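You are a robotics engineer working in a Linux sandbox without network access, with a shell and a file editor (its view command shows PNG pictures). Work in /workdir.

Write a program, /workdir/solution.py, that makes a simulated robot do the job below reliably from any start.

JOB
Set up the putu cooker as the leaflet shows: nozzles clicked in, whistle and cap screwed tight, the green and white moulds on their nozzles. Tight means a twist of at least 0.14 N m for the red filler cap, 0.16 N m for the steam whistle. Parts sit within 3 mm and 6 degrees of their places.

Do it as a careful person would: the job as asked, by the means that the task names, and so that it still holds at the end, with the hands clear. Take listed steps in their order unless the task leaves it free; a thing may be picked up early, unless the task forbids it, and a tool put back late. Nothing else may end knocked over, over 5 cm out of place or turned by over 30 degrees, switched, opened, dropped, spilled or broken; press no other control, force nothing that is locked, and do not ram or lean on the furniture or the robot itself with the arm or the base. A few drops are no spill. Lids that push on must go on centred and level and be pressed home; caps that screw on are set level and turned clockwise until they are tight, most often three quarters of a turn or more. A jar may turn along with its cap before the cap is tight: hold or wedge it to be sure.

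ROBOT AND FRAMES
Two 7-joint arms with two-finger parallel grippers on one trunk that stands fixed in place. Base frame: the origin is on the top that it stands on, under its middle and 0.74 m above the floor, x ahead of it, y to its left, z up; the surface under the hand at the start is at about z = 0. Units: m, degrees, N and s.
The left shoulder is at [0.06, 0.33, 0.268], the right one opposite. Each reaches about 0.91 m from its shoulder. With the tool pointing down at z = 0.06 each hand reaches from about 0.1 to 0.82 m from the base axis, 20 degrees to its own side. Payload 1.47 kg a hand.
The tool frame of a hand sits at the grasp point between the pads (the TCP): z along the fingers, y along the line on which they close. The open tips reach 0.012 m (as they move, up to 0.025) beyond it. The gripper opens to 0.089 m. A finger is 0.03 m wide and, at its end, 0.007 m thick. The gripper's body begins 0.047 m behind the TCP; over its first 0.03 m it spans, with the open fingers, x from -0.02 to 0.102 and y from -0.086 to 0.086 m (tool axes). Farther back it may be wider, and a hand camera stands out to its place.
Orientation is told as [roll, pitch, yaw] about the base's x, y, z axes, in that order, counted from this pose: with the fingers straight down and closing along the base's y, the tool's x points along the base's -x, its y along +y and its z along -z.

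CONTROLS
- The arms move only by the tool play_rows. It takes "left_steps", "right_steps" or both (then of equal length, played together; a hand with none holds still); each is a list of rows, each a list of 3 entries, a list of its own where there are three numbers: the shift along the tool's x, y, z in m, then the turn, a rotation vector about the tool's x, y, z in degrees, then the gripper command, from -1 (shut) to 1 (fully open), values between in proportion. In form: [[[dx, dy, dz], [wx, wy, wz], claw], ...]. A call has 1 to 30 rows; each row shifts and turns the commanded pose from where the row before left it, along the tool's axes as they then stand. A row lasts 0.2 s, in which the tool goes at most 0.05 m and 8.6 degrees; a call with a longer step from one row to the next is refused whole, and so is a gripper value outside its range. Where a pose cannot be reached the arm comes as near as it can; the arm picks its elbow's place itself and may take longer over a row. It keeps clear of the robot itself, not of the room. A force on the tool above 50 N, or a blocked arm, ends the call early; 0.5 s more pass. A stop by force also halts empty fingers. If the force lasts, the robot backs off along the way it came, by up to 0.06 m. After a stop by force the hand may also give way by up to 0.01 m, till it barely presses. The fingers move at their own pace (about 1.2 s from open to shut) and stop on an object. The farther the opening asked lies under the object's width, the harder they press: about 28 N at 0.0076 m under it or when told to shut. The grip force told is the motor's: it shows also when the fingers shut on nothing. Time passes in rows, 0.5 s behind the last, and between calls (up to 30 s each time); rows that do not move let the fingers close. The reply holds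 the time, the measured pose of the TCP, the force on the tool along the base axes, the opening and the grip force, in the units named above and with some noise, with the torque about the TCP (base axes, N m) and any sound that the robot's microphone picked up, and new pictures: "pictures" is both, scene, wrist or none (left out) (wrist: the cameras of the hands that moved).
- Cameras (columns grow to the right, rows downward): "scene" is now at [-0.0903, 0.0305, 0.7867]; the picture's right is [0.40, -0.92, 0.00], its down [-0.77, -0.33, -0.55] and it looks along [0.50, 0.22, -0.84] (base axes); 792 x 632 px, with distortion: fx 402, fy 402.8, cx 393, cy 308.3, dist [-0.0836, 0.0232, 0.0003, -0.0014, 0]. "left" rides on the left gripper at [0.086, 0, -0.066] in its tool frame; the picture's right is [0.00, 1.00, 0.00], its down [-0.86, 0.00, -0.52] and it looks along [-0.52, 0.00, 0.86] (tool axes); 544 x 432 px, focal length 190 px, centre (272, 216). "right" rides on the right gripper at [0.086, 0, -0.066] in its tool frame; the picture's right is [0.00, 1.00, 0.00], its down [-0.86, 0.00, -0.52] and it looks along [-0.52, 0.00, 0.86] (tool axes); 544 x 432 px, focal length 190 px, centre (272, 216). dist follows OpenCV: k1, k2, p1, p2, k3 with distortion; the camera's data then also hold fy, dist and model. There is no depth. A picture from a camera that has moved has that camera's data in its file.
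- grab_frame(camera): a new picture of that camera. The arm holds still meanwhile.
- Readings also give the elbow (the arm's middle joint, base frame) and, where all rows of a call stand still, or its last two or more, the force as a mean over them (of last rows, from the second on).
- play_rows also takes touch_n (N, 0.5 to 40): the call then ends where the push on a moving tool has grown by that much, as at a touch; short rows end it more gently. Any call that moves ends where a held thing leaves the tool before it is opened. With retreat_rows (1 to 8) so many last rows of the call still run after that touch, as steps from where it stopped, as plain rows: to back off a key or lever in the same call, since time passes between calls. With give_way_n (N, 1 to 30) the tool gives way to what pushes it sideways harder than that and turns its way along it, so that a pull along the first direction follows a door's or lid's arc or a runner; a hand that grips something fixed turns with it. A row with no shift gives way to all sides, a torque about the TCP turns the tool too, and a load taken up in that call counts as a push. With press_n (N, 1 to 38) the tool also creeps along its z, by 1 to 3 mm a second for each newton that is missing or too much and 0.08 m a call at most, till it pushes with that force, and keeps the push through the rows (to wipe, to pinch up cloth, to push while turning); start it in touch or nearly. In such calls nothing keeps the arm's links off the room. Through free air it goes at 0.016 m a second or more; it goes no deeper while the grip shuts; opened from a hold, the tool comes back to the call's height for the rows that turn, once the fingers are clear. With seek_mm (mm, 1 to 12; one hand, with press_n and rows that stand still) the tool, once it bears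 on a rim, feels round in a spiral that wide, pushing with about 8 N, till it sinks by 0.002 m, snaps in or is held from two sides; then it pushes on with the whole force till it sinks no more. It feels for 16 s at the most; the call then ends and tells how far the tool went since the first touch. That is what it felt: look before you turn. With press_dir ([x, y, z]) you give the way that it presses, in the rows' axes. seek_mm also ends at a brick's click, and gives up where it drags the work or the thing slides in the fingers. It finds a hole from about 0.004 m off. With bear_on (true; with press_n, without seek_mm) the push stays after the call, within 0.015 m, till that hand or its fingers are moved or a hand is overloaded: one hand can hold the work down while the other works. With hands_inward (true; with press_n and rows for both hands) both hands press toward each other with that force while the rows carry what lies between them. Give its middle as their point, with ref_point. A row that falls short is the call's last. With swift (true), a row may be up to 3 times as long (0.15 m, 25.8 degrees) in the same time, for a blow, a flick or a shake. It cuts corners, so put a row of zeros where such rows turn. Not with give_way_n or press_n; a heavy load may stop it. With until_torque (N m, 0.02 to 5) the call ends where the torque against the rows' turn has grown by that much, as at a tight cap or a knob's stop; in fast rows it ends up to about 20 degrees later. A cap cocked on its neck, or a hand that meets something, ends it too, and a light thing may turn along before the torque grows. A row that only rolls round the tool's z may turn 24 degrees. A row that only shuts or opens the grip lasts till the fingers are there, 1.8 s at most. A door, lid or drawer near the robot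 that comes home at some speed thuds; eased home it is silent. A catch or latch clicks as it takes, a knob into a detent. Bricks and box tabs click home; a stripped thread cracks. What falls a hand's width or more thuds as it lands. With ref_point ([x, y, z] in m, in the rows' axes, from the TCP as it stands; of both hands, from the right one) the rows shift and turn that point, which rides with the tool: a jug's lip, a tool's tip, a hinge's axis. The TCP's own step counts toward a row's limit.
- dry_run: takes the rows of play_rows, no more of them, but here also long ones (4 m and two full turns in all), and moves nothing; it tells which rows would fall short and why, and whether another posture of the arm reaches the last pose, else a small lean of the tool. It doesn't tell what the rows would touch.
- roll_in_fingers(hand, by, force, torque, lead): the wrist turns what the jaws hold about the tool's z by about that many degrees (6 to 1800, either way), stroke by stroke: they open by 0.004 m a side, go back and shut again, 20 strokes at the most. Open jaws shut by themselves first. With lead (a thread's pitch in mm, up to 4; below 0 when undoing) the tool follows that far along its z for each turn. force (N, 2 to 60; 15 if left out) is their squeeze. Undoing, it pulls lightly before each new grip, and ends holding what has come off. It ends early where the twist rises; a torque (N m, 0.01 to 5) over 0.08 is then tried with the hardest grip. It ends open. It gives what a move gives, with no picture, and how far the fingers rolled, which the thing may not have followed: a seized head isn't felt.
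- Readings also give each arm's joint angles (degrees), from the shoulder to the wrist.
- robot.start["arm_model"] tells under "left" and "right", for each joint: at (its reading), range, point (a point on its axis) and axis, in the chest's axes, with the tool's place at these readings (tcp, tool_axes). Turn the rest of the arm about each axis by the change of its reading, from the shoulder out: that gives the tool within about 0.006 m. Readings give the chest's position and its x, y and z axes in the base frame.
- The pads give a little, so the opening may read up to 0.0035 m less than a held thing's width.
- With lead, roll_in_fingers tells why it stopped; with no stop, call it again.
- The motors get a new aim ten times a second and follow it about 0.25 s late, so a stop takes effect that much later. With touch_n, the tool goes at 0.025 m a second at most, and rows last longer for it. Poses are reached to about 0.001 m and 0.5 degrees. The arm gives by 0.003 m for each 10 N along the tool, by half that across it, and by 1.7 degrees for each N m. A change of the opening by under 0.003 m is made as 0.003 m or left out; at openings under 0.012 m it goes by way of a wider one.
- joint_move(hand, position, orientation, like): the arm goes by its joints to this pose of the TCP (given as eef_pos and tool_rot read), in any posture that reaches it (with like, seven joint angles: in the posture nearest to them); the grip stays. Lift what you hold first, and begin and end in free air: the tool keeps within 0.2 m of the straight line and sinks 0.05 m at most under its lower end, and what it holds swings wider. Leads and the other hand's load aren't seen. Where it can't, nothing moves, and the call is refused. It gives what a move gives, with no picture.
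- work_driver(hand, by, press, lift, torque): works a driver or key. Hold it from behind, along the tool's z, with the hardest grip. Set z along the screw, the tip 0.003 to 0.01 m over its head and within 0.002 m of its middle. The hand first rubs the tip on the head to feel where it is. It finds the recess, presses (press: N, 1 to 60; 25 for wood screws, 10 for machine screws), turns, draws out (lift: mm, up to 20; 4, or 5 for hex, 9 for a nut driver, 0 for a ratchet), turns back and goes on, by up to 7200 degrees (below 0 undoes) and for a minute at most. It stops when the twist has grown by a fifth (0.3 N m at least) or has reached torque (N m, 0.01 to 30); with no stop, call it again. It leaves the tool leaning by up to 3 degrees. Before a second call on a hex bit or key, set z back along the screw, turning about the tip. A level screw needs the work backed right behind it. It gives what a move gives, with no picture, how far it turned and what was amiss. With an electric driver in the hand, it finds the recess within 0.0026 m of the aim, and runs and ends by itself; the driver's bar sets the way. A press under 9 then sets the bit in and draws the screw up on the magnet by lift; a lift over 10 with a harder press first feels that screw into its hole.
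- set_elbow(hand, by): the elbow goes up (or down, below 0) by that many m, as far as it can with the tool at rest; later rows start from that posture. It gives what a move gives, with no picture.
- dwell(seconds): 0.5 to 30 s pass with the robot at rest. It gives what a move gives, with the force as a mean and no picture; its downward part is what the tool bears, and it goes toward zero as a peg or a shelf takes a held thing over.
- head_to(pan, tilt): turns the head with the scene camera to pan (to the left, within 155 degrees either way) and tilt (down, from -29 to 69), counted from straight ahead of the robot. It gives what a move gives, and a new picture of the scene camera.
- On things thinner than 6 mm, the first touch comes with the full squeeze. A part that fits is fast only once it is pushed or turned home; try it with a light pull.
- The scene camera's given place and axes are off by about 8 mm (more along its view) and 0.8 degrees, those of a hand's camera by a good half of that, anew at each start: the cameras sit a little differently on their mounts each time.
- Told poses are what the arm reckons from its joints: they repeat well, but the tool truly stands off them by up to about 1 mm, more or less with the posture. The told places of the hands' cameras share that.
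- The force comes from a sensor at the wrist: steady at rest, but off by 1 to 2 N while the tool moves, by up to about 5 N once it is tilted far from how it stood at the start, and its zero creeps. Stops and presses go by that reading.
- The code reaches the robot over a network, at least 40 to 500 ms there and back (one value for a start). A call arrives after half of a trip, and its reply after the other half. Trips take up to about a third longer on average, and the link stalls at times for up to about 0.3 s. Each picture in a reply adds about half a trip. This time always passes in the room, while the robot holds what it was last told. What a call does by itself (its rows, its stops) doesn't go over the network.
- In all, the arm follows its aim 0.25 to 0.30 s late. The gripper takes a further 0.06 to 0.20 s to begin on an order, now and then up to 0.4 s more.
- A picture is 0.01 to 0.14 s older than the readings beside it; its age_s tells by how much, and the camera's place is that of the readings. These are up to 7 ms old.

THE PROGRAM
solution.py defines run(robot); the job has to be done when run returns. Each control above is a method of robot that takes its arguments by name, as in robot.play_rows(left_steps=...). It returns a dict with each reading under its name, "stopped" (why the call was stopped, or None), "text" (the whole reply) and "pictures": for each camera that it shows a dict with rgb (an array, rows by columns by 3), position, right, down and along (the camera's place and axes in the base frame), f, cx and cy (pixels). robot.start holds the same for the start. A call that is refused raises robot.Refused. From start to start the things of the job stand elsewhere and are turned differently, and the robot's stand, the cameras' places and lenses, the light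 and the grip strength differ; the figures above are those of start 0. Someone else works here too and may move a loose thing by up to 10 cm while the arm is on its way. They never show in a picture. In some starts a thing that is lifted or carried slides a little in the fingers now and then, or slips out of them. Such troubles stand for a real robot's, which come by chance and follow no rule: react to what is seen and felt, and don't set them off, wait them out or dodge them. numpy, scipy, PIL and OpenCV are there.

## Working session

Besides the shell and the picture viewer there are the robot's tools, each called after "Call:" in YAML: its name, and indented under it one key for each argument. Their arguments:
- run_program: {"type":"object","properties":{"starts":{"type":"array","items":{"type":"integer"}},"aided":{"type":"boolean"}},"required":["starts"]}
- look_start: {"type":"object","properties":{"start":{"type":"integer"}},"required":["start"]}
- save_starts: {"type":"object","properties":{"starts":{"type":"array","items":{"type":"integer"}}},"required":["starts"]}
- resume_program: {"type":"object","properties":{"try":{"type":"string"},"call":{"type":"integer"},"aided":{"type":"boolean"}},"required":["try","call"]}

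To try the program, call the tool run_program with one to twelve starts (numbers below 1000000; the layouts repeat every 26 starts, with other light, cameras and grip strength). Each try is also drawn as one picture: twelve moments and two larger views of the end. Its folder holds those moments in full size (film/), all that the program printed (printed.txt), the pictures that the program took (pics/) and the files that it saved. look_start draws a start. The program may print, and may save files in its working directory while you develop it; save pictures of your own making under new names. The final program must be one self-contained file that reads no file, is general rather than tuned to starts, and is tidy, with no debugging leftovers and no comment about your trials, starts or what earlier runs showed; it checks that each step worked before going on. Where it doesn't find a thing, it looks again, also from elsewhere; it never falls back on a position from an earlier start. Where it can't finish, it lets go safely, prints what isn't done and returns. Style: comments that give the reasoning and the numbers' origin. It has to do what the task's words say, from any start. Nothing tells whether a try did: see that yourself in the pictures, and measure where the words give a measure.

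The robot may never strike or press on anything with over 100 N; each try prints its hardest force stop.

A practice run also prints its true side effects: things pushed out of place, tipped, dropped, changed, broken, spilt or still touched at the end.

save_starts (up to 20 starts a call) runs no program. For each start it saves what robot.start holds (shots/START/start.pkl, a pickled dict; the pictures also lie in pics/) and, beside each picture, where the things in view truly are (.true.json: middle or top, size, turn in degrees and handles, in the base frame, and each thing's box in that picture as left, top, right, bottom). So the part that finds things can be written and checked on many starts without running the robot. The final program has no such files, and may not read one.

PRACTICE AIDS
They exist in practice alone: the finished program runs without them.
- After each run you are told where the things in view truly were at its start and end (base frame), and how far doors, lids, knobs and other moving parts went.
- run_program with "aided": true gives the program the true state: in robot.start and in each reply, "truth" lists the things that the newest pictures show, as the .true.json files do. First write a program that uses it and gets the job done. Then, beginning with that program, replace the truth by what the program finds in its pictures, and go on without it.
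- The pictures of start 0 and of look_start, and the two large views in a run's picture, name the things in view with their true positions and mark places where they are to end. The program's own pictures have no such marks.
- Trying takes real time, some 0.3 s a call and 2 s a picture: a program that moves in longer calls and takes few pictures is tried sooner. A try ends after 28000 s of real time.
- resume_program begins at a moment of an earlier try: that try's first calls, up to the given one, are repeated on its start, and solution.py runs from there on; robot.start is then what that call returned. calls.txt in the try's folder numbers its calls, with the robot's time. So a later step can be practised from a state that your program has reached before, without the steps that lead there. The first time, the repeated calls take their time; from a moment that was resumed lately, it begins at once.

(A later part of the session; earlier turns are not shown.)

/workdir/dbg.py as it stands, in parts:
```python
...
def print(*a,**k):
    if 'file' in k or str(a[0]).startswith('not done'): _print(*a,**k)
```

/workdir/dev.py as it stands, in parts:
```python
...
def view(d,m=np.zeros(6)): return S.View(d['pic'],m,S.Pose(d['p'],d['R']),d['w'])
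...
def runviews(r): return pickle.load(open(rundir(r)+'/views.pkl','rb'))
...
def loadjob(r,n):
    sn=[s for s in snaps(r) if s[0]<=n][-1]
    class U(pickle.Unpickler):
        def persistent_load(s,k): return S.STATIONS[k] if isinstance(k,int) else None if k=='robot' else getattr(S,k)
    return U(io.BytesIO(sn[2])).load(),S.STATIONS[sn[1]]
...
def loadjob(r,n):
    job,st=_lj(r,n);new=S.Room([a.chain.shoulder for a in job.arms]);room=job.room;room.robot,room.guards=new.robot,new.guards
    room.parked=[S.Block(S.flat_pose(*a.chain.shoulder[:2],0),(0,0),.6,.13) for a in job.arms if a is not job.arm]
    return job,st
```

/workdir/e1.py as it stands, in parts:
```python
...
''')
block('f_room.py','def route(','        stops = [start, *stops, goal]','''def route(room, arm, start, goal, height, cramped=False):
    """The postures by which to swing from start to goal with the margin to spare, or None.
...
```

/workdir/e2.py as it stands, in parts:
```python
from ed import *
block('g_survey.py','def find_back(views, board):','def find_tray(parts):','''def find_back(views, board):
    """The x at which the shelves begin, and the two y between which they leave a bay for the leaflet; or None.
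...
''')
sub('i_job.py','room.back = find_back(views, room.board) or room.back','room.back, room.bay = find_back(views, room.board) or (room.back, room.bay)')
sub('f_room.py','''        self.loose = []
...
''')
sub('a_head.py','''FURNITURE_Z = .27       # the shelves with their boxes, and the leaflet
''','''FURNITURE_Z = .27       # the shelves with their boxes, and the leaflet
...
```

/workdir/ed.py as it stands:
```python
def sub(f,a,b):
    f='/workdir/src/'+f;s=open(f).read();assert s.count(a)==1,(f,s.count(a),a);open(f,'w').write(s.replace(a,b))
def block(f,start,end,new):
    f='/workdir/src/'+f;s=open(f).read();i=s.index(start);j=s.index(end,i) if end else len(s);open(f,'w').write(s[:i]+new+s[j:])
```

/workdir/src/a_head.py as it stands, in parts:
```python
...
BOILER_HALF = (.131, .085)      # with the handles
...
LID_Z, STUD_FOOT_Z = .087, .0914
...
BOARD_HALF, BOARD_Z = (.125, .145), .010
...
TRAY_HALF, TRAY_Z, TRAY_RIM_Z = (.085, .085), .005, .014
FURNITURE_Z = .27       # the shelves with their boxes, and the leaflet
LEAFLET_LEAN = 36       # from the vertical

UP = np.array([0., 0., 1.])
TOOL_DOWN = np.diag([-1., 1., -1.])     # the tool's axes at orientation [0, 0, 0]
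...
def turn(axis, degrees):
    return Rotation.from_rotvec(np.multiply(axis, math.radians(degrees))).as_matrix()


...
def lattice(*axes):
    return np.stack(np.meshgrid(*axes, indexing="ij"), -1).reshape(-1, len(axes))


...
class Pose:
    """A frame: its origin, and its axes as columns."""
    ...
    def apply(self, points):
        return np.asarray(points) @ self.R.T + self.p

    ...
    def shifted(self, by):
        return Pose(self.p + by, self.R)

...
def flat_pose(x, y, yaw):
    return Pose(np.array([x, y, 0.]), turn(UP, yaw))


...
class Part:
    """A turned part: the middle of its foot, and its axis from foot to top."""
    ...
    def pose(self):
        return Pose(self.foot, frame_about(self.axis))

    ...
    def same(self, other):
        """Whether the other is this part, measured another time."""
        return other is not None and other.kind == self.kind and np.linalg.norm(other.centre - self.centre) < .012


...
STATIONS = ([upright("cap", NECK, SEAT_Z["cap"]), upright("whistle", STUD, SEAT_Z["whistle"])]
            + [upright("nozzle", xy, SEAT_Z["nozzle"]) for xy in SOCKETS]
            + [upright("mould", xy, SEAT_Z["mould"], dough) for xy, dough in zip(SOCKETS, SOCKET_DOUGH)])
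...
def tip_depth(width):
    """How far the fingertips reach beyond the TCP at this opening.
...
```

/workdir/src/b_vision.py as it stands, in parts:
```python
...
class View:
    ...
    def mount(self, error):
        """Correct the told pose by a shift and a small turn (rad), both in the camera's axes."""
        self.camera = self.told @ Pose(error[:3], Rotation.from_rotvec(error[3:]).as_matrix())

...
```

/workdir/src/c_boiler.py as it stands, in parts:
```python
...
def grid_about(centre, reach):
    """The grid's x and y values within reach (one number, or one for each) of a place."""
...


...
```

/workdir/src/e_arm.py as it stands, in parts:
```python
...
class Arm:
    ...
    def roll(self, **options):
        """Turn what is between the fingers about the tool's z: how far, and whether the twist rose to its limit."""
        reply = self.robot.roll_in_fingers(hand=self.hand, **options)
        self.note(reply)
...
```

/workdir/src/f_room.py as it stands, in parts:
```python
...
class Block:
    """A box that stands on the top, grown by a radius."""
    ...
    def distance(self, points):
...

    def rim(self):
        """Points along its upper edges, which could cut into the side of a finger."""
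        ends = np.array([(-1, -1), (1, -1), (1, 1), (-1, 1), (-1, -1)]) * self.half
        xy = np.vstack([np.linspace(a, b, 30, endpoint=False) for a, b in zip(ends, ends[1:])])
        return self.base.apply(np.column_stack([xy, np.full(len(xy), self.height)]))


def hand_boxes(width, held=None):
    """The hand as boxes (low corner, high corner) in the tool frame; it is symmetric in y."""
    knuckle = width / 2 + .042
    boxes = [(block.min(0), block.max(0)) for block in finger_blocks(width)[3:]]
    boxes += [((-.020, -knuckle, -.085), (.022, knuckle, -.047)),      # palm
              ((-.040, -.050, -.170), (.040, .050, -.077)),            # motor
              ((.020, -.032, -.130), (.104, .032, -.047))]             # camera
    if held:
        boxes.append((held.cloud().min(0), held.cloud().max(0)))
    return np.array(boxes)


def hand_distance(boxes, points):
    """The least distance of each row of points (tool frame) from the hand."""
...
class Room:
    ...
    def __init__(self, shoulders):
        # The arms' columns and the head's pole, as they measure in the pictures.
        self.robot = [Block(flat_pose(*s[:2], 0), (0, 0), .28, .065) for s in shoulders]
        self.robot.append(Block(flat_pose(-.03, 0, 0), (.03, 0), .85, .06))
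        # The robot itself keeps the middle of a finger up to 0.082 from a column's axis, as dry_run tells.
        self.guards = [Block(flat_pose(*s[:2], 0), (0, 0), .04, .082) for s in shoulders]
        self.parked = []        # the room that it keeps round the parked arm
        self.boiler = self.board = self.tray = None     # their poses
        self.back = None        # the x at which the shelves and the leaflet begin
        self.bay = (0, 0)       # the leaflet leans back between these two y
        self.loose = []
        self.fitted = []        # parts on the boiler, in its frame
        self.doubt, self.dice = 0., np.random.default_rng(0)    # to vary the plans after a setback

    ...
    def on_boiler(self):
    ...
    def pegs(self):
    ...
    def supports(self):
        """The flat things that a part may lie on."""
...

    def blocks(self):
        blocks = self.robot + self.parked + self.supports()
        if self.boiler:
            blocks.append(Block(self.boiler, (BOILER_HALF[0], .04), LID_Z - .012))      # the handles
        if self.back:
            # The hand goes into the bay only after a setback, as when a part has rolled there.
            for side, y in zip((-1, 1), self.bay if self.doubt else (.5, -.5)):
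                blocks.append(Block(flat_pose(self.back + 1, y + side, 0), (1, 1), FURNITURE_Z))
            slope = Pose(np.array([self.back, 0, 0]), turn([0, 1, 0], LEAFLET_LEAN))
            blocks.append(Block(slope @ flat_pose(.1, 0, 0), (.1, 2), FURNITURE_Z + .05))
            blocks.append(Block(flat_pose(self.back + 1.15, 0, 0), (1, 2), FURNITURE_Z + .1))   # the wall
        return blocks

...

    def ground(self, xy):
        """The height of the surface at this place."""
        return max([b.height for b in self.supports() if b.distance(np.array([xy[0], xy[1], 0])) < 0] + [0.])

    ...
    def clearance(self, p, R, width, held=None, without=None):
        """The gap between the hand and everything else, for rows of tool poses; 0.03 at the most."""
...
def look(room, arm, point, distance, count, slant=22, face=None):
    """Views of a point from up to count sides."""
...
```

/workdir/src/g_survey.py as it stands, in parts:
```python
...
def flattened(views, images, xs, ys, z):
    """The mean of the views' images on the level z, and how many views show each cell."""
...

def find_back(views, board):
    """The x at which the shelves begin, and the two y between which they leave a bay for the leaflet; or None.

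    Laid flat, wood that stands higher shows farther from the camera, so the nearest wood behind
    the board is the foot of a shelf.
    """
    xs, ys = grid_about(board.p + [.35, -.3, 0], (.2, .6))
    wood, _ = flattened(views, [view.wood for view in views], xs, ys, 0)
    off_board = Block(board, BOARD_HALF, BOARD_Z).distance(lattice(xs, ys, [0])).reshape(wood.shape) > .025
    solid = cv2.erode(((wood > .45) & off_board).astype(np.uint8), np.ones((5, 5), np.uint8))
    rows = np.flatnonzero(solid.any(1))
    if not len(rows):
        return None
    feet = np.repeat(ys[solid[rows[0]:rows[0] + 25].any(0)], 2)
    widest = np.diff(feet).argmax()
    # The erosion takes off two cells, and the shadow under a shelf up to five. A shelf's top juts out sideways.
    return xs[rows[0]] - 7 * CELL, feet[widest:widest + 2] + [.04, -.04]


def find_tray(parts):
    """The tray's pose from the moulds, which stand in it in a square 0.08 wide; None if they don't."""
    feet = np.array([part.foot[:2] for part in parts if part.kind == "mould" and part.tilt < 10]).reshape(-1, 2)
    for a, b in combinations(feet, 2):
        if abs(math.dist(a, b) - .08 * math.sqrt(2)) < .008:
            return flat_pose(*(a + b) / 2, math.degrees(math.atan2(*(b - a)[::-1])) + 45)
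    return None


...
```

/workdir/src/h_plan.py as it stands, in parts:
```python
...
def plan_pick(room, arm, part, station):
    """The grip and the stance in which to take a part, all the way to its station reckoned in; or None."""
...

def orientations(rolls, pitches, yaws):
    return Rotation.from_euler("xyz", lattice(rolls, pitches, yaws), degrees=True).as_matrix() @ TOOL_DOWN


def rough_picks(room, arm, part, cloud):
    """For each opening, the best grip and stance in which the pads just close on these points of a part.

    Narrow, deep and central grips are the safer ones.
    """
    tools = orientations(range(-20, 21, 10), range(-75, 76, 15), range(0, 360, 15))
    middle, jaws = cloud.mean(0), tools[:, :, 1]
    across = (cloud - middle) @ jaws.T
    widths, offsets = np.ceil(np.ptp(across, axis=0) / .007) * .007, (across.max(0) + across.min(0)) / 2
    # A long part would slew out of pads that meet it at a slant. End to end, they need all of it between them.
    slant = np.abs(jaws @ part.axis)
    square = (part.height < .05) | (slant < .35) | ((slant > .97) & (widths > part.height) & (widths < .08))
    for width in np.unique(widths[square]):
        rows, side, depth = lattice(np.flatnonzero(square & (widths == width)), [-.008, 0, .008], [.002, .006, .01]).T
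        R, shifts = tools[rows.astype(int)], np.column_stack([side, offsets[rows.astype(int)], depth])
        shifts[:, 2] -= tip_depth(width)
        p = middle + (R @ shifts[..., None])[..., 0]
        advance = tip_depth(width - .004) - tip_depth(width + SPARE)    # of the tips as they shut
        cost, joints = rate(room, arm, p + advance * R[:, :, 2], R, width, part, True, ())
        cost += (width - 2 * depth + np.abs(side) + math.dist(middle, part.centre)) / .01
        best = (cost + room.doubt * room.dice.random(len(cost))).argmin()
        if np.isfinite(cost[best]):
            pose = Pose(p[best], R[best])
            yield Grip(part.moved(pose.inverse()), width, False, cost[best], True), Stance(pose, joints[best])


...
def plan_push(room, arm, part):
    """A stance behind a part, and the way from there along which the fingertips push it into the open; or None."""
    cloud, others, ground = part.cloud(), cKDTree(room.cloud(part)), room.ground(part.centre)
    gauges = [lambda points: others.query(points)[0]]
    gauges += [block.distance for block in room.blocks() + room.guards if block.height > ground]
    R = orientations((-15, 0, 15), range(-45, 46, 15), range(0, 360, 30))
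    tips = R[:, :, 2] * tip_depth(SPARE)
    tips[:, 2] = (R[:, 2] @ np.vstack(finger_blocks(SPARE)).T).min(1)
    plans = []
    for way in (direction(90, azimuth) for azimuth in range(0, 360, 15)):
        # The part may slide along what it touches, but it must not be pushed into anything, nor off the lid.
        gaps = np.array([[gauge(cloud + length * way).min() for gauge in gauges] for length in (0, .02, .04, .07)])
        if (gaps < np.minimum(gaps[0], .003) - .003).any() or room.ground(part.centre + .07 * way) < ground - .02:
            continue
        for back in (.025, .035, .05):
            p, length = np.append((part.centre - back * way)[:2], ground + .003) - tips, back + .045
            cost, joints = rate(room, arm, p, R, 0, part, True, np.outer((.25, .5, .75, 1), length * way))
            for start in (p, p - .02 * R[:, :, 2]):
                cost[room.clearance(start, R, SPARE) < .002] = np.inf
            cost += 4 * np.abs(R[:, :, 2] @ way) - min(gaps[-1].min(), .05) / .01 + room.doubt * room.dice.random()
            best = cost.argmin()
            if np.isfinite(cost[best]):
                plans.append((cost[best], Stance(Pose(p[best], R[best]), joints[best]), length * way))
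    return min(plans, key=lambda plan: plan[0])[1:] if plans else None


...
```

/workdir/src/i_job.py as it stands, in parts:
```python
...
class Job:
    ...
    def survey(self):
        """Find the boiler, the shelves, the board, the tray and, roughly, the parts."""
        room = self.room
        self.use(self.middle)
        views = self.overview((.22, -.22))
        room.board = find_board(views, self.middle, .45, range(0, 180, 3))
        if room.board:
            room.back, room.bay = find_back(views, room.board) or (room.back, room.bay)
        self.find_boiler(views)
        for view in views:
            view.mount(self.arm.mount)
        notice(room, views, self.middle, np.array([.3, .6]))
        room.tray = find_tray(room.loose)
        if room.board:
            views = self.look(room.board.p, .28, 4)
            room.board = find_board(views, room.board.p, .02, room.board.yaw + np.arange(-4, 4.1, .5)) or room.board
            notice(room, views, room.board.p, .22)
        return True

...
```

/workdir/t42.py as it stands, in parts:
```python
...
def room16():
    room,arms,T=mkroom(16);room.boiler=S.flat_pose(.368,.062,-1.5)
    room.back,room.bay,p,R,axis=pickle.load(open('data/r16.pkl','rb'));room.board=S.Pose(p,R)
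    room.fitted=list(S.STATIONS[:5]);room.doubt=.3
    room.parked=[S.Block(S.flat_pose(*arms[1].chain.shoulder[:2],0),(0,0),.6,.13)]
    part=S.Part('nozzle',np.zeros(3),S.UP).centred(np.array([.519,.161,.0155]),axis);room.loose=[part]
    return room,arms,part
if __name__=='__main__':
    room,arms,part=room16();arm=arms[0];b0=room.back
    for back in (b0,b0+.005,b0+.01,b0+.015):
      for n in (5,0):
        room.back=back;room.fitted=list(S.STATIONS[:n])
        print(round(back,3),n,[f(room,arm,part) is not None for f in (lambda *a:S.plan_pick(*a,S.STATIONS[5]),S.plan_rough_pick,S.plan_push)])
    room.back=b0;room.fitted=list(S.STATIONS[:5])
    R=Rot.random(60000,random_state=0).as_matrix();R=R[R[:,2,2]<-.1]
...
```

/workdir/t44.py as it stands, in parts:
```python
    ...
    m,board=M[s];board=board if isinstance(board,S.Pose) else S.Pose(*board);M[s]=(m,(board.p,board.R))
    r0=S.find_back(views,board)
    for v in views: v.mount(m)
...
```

```bash
cd /workdir && cat > e3.py <<'E'
from ed import *
block('g_survey.py','def find_back(views, board):','def find_tray(parts):','''def find_shelf(views, board):
    """An x that lies 12 mm before the shelf behind the board, and a y 5 mm to the right of it; or None.

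    Laid flat, wood that stands higher shows farther from the camera, so the nearest wood behind
    the board is the foot of the shelf.
    """
    xs, ys = grid_about(board.p + [.35, -.05, 0], (.2, .4))
    wood, _ = flattened(views, [view.wood for view in views], xs, ys, 0)
    off_board = Block(board, BOARD_HALF, BOARD_Z).distance(lattice(xs, ys, [0])).reshape(wood.shape) > .025
    solid = cv2.morphologyEx(((wood > .45) & off_board).astype(np.uint8), cv2.MORPH_OPEN, np.ones((5, 5), np.uint8))
    rows = np.flatnonzero(solid.any(1))
    return (xs[rows[0]] - .012, ys[solid[rows[0]:rows[0] + 20].any(0)][0] - .005) if len(rows) else None


''')
sub('i_job.py','''            room.back, room.bay = find_back(views, room.board) or (room.back, room.bay)
''','''            room.back = (find_shelf(views, room.board) or [room.back])[0]
''')
sub('i_job.py','''        if room.board:
            views = self.look(room.board.p, .28, 4)
''','''        if room.board:
            room.back, room.shelf = find_shelf(views, room.board) or (room.back, None)
            views = self.look(room.board.p, .28, 4)
''')
sub('f_room.py','''        self.bay = (0, 0)       # the leaflet leans back between these two y
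''','''        self.shelf = None       # the y at which the left shelf begins
''')
block('f_room.py','    def blocks(self):','    def ground(self, xy):','''    def shelves(self):
        """The left shelf, the boxes on it and the right shelf. Till there is a setback, the hand keeps off them all."""
        corners = ((.008, 0, SHELF_Z), (.04, .03, FURNITURE_Z), (0, -1 - LEAFLET_BAY, FURNITURE_Z))
        return [Block(flat_pose(self.back + x + .2, self.shelf + y + .5, 0), (.2, .5), height)
                for x, y, height in corners if self.doubt and self.shelf is not None]

    def blocks(self):
        blocks = self.robot + self.parked + self.supports() + self.shelves()
        if self.boiler:
            blocks.append(Block(self.boiler, (BOILER_HALF[0], .04), LID_Z - .012))      # the handles
        if self.back:
            lean = LEAFLET_LEAN if self.shelves() else 0
            front = Pose(np.array([self.back, 0, 0]), turn([0, 1, 0], lean))
            blocks.append(Block(front @ flat_pose(1, 0, 0), (1, 2), FURNITURE_Z / math.cos(math.radians(lean))))
            blocks.append(Block(flat_pose(self.back + 1.15, 0, 0), (1, 2), FURNITURE_Z + .1))   # the wall
        return blocks

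    def cloud(self, without=None):
        parts = [part for part in self.loose + self.pegs() + self.on_boiler() if not part.same(without)]
        boxes = self.supports() + self.shelves() + ([Block(self.tray, TRAY_HALF, TRAY_RIM_Z)] if self.tray else [])
        return np.vstack([np.empty((0, 3))] + [part.cloud() for part in parts] + [box.edges() for box in boxes])

''')
block('f_room.py','    def rim(self):','def hand_boxes(','''    def edges(self):
        """Points 8 mm apart along its upper and its upright edges, which could cut into the side of the hand."""
        top = np.array([(-1, -1, 1), (1, -1, 1), (1, 1, 1), (-1, 1, 1)]) * [*self.half, self.height]
        ends = [*zip(top, np.roll(top, 1, axis=0)), *zip(top, top * [1, 1, 0])]
        return self.base.apply(np.vstack([np.linspace(a, b, int(math.dist(a, b) / .008), False) for a, b in ends]))


''')
sub('a_head.py','''FURNITURE_Z = .27       # the shelves with their boxes, and the leaflet
LEAFLET_LEAN = 36       # from the vertical
''','''SHELF_Z, FURNITURE_Z = .15, .27         # a shelf's top; the boxes on it, and the leaflet
LEAFLET_BAY, LEAFLET_LEAN = .5, 36      # the room for it between the shelves, and how far it leans back
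''')
block('h_plan.py','def orientations(rolls, pitches, yaws):','def rough_picks(','''def orientations(room, *angles):
    """The tool's axes on a lattice of rolls, pitches and yaws; after a setback, anywhere between its points."""
    points = lattice(*angles) + 0.
    if room.doubt:
        points += room.dice.uniform(-.5, .5, points.shape) * [steps.step for steps in angles]
    return Rotation.from_euler("xyz", points, degrees=True).as_matrix() @ TOOL_DOWN


''')
sub('h_plan.py','orientations(range(-20','orientations(room, range(-20')
sub('h_plan.py','orientations((-15, 0, 15),','orientations(room, range(-15, 16, 15),')
E
python3 e3.py && python3 - <<'E'
s=open('/workdir/t42.py').read()
s=s.replace("room.board=S.Pose(p,R)","room.board=S.Pose(p,R);room.back,room.shelf=.542,.155")
s=s[:s.index("    room.back=b0;")].replace("(b0,b0+.005,b0+.01,b0+.015)","(b0-.005,b0,b0+.005)").replace("for n in (5,0)","for n in (5,5)")
s=s.replace("[f(room,arm,part) is not None for","[D(f(room,arm,part)) for").replace("if __name__","""def D(pl):
    if pl is None: return None
    st=[x for x in pl if isinstance(x,S.Stance)][0]
    return (round(pl[0].width,3) if isinstance(pl[0],S.Grip) else pl[1].round(2).tolist(),st.pose.R[:,2].round(1).tolist(),st.pose.R[:,1].round(1).tolist())
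if __name__""")
open('/workdir/t42.py','w').write(s)
s=open('/workdir/t44.py').read()
s=s[:s.index("    r0=S.find_back")]+"""    r0=S.find_shelf(views,board)
    for v in views: v.mount(m)
    print(s,(np.array(r0)-[0,b[3]]).round(3),(np.array(S.find_shelf(views,board))-[0,b[3]]).round(3))
"""
open('/workdir/t44.py','w').write(s)
E
python3 t44.py; time python3 t42.py
```

```text
16 [ 0.54  -0.145] [ 0.542 -0.145]
17 [ 0.55  -0.149] [ 0.548 -0.149]
18 [ 0.548 -0.139] [ 0.548 -0.137]
19 [ 0.538 -0.147] [ 0.546 -0.149]
20 [ 0.544 -0.159] [ 0.546 -0.161]
21 [ 0.548 -0.133] [ 0.546 -0.137]
22 [ 0.544 -0.148] [ 0.546 -0.152]
23 [ 0.544 -0.141] [ 0.548 -0.137]
24 [ 0.542 -0.143] [ 0.548 -0.143]
25 [ 0.544 -0.147] [ 0.542 -0.145]
0.537 5 [None, None, None]
0.537 5 [None, None, None]
0.542 5 [None, None, None]
0.542 5 [None, None, None]
0.547 5 [None, None, None]
0.547 5 [None, None, None]
real	0m51.054s
user	0m49.545s
sys	0m2.268s
```

```bash
cd /workdir && python3 - <<'E'
from ed import *
sub('i_job.py','''            room.back = (find_shelf(views, room.board) or [room.back])[0]
''','''            room.back, room.shelf = find_shelf(views, room.board) or (room.back, None)
''')
sub('i_job.py','''            room.back, room.shelf = find_shelf(views, room.board) or (room.back, None)
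            views = self.look(''','''            views = self.look(''')
E
cat > t45.py <<'E'
from t42 import *
room,arms,part=room16();arm=arms[0]
R=Rot.random(40000,random_state=0).as_matrix();R=R[R[:,2,2]<-.1]
cl=part.cloud(.003);ac=(cl-part.centre)@R[:,:,1].T;W=np.ptp(ac,axis=0);off=(ac.max(0)+ac.min(0))/2
print([(b.base.p.round(2).tolist(),round(b.height,2)) for b in room.blocks()][4:])
for w in (.054,.046,.042,.012):
    best=[]
    for side in (-.008,0,.008):
        p=part.centre-R[:,:,2]*(S.tip_depth(w)-.002)+R[:,:,1]*off[:,None]+side*R[:,:,0]
        g=room.clearance(p,R,w,without=part);g[(W>w-.005)&(w>.02)]=-1
        best+=[(g[k],k,p[k]) for k in np.argsort(-g)[:2]]
        print(w,side,(g>.0015).sum(),end=' | ')
    print()
    for g,k,p in sorted(best,key=lambda e:-e[0])[:3]:
        boxes=S.hand_boxes(w);c=np.vstack([S.lattice(*b.T) for b in boxes]);c=np.vstack([c,c*[1,-1,1]]);pts=p+c@R[k].T
        loc=(room.cloud(part)-p)@R[k];d=np.array([S.hand_distance(b[None],loc[:,None]) for b in boxes]);i,j=np.unravel_index(d.argmin(),d.shape)
        print('  ',g.round(4),'z',R[k][:,2].round(2),'x',R[k][:,0].round(2),np.array([b.distance(pts).min() for b in room.blocks()][4:]).round(3),'box',i,room.cloud(part)[j].round(3),d.min().round(3))
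E
time python3 t45.py
```

```text
[([0.37, 0.06, 0.0], 0.09), ([0.32, 0.31, 0.0], 0.01), ([0.75, 0.66, 0.0], 0.15), ([0.78, 0.68, 0.0], 0.27), ([0.74, -0.84, 0.0], 0.27), ([0.37, 0.06, 0.0], 0.07), ([1.35, 0.0, -0.59], 0.33), ([1.69, 0.0, 0.0], 0.37)]
0.054 -0.008 0 | 0.054 0 0 | 0.054 0.008 0 | 
   0.0006 z [ 0.28 -0.23 -0.93] x [-0.96  0.01 -0.29] [0.001 0.033 0.006 0.038 0.447 0.004 0.005 0.148] box 5 [0.478 0.144 0.078] 0.002
   0.0 z [ 0.16 -0.3  -0.94] x [-0.99 -0.04 -0.15] [0.    0.041 0.007 0.039 0.452 0.007 0.009 0.149] box 5 [0.406 0.146 0.087] 0.004
   -0.0003 z [-0.15  0.04 -0.99] x [-0.8  -0.6   0.09] [ 0.001  0.026  0.011  0.039  0.413  0.013 -0.     0.09 ] box 4 [0.55  0.155 0.15 ] -0.023
0.046 -0.008 0 | 0.046 0 0 | 0.046 0.008 0 | 
   0.0008 z [ 0.28 -0.23 -0.93] x [-0.96  0.01 -0.29] [0.001 0.034 0.006 0.038 0.451 0.008 0.006 0.148] box 5 [0.478 0.144 0.078] 0.003
   0.0006 z [ 0.24 -0.35 -0.91] x [-0.97 -0.03 -0.25] [0.006 0.033 0.005 0.037 0.459 0.014 0.003 0.147] box 3 [0.478 0.144 0.087] 0.008
   0.0004 z [ 0.16 -0.3  -0.94] x [-0.99 -0.04 -0.15] [0.    0.041 0.007 0.039 0.456 0.01  0.01  0.149] box 5 [0.406 0.146 0.087] 0.004
0.042 -0.008 0 | 0.042 0 0 | 0.042 0.008 0 | 
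   -0.0001 z [-0.15 -0.1  -0.98] x [-0.72 -0.67  0.18] [ 0.015  0.029 -0.     0.021  0.421  0.027  0.002  0.087] box 4 [0.55  0.163 0.15 ] -0.032
   -0.0001 z [-0.01 -0.03 -1.  ] x [-0.96 -0.29  0.02] [-0.     0.033  0.014  0.045  0.441  0.012  0.014  0.126] box 5 [0.438 0.118 0.1  ] -0.011
   -0.0003 z [-0.01 -0.03 -1.  ] x [-0.96 -0.29  0.02] [-0.     0.04   0.006  0.037  0.442  0.012  0.008  0.119] box 4 [0.55  0.155 0.15 ] -0.014
0.012 -0.008 33 | 0.012 0 12 | 0.012 0.008 38 | 
   0.0058 z [ 0.24 -0.35 -0.91] x [-0.97 -0.03 -0.25] [0.006 0.034 0.006 0.038 0.475 0.03  0.008 0.148] box 3 [0.478 0.144 0.087] 0.008
   0.0058 z [ 0.52 -0.74 -0.41] x [ 0.19 -0.37  0.91] [0.007 0.015 0.006 0.038 0.488 0.044 0.014 0.148] box 2 [0.478 0.144 0.052] 0.013
   0.0055 z [ 0.57 -0.76 -0.31] x [ 0.34 -0.13  0.93] [0.009 0.017 0.008 0.04  0.491 0.049 0.014 0.15 ] box 4 [0.459 0.252 0.01 ] 0.005
real	0m36.104s
user	0m29.114s
sys	0m7.320s
```

```bash
cd /workdir && cat > t46.py <<'E'
from t42 import *
def cases():
    room,arms,part=room16();yield '16',room,arms[0],part,S.STATIONS[5]
    for r,n,sh in (('032_start13',500,.155),('032_start12',1500,.155)):
        job,st=loadjob(r,n);room=job.room;room.doubt=.3;room.shelf=sh
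        c=[p for p in room.loose if p.kind==st.kind and p.tilt>60]
        if not c:
            for d in runviews(r)[::-1]:
                c=[S.Part(*p) for p in d['loose'] if p[0]==st.kind and p[2][2]<.5]
                if c: room.loose.append(c[0]);break
        yield r,room,job.arm,c[0],st
if __name__=='__main__':
  for name,room,arm,part,st in cases():
    b=room.boiler
    for d in ((0,0,0),(0,-.035,0),(-.035,0,0),(-.025,-.025,0)):
        room.boiler=b.shifted(np.array(d));print(name,d,[D(f(room,arm,part)) for f in (lambda *a:S.plan_pick(*a,st),S.plan_rough_pick,S.plan_push)])
E
time python3 t46.py
```

```text
16 (0, 0, 0) [None, None, None]
16 (0, -0.035, 0) [None, (np.float64(0.042), [0.2, -0.0, -1.0], [-0.1, 1.0, -0.0]), None]
16 (-0.035, 0, 0) [None, (np.float64(0.035), [0.3, -0.2, -0.9], [0.3, 0.9, -0.1]), None]
16 (-0.025, -0.025, 0) [None, (np.float64(0.035), [0.2, 0.1, -1.0], [0.0, 1.0, 0.1]), None]
032_start13 (0, 0, 0) [None, None, None]
032_start13 (0, -0.035, 0) [None, (np.float64(0.035), [0.0, 0.0, -1.0], [1.0, -0.1, 0.0]), ([0.1, 0.0, 0.0], [0.0, -0.1, -1.0], [1.0, -0.1, 0.0])]
032_start13 (-0.035, 0, 0) [None, (np.float64(0.035), [-0.1, -0.4, -0.9], [1.0, -0.1, -0.0]), None]
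032_start13 (-0.025, -0.025, 0) [None, (np.float64(0.035), [-0.0, -0.2, -1.0], [1.0, -0.1, -0.0]), ([0.1, 0.0, 0.0], [-0.0, -0.1, -1.0], [1.0, 0.1, -0.0])]
032_start12 (0, 0, 0) [(0.036, [-0.3, -0.1, -0.9], [-0.2, 1.0, -0.0]), None, None]
032_start12 (0, -0.035, 0) [None, (np.float64(0.049), [-0.4, -0.1, -0.9], [-0.3, 0.9, 0.1]), None]
032_start12 (-0.035, 0, 0) [(0.036, [0.3, 0.1, -0.9], [0.2, -1.0, -0.0]), (np.float64(0.042), [0.1, 0.0, -1.0], [0.1, -1.0, -0.0]), ([-0.02, 0.09, 0.0], [-0.3, 0.0, -1.0], [0.2, 1.0, -0.0])]
032_start12 (-0.025, -0.025, 0) [(0.036, [-0.2, -0.0, -1.0], [-0.2, 1.0, -0.0]), (np.float64(0.042), [-0.3, -0.2, -0.9], [-0.2, 1.0, -0.1]), ([0.0, 0.1, 0.0], [0.0, -0.0, -1.0], [1.0, 0.0, 0.0])]
real	2m4.005s
user	2m2.136s
sys	0m3.151s
```

```bash
cd /workdir && ls && md5sum solution.py clean_ctx7.py && wc -l src/*
```

```text
build.py
clean_ctx6.py
clean_ctx7.py
col.py
data
dbg.py
dev.py
e1.py
e2.py
e3.py
ed.py
geo1.py
geo2.py
geo3.py
inj.py
lib0.py
lint.py
m.png
m1.png
m2.png
mont.py
o1.txt
o2.txt
p.py
pics
resume.py
runs
shots
sm.py
solution.py
src
start0
t1.py
t10.py
t11.py
t12.py
t13.py
t14.py
t15.py
t16.py
t17.py
t18.py
t19.py
t2.py
t20.py
t21.py
t22.py
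t23.py
t24.py
t25.py
t26.py
t27.py
t28.py
t29.py
t3.py
t30.py
t31.py
t32.py
t33.py
t34.py
t35.py
t36.py
t37.py
t38.py
t39.py
t4.py
t40.py
t41.py
t42.py
t43.py
t44.py
t45.py
t46.py
t5.py
t6.py
t7.py
t8.py
t9.py
v
x1.py
x2.py
x3.py
x4.py
x5.py
3010bdb7526a984c098020b0fc917def  solution.py
3010bdb7526a984c098020b0fc917def  clean_ctx7.py
   235 src/a_head.py
   356 src/b_vision.py
   161 src/c_boiler.py
   174 src/e_arm.py
   289 src/f_room.py
   170 src/g_survey.py
   318 src/h_plan.py
   464 src/i_job.py
  2167 total
```

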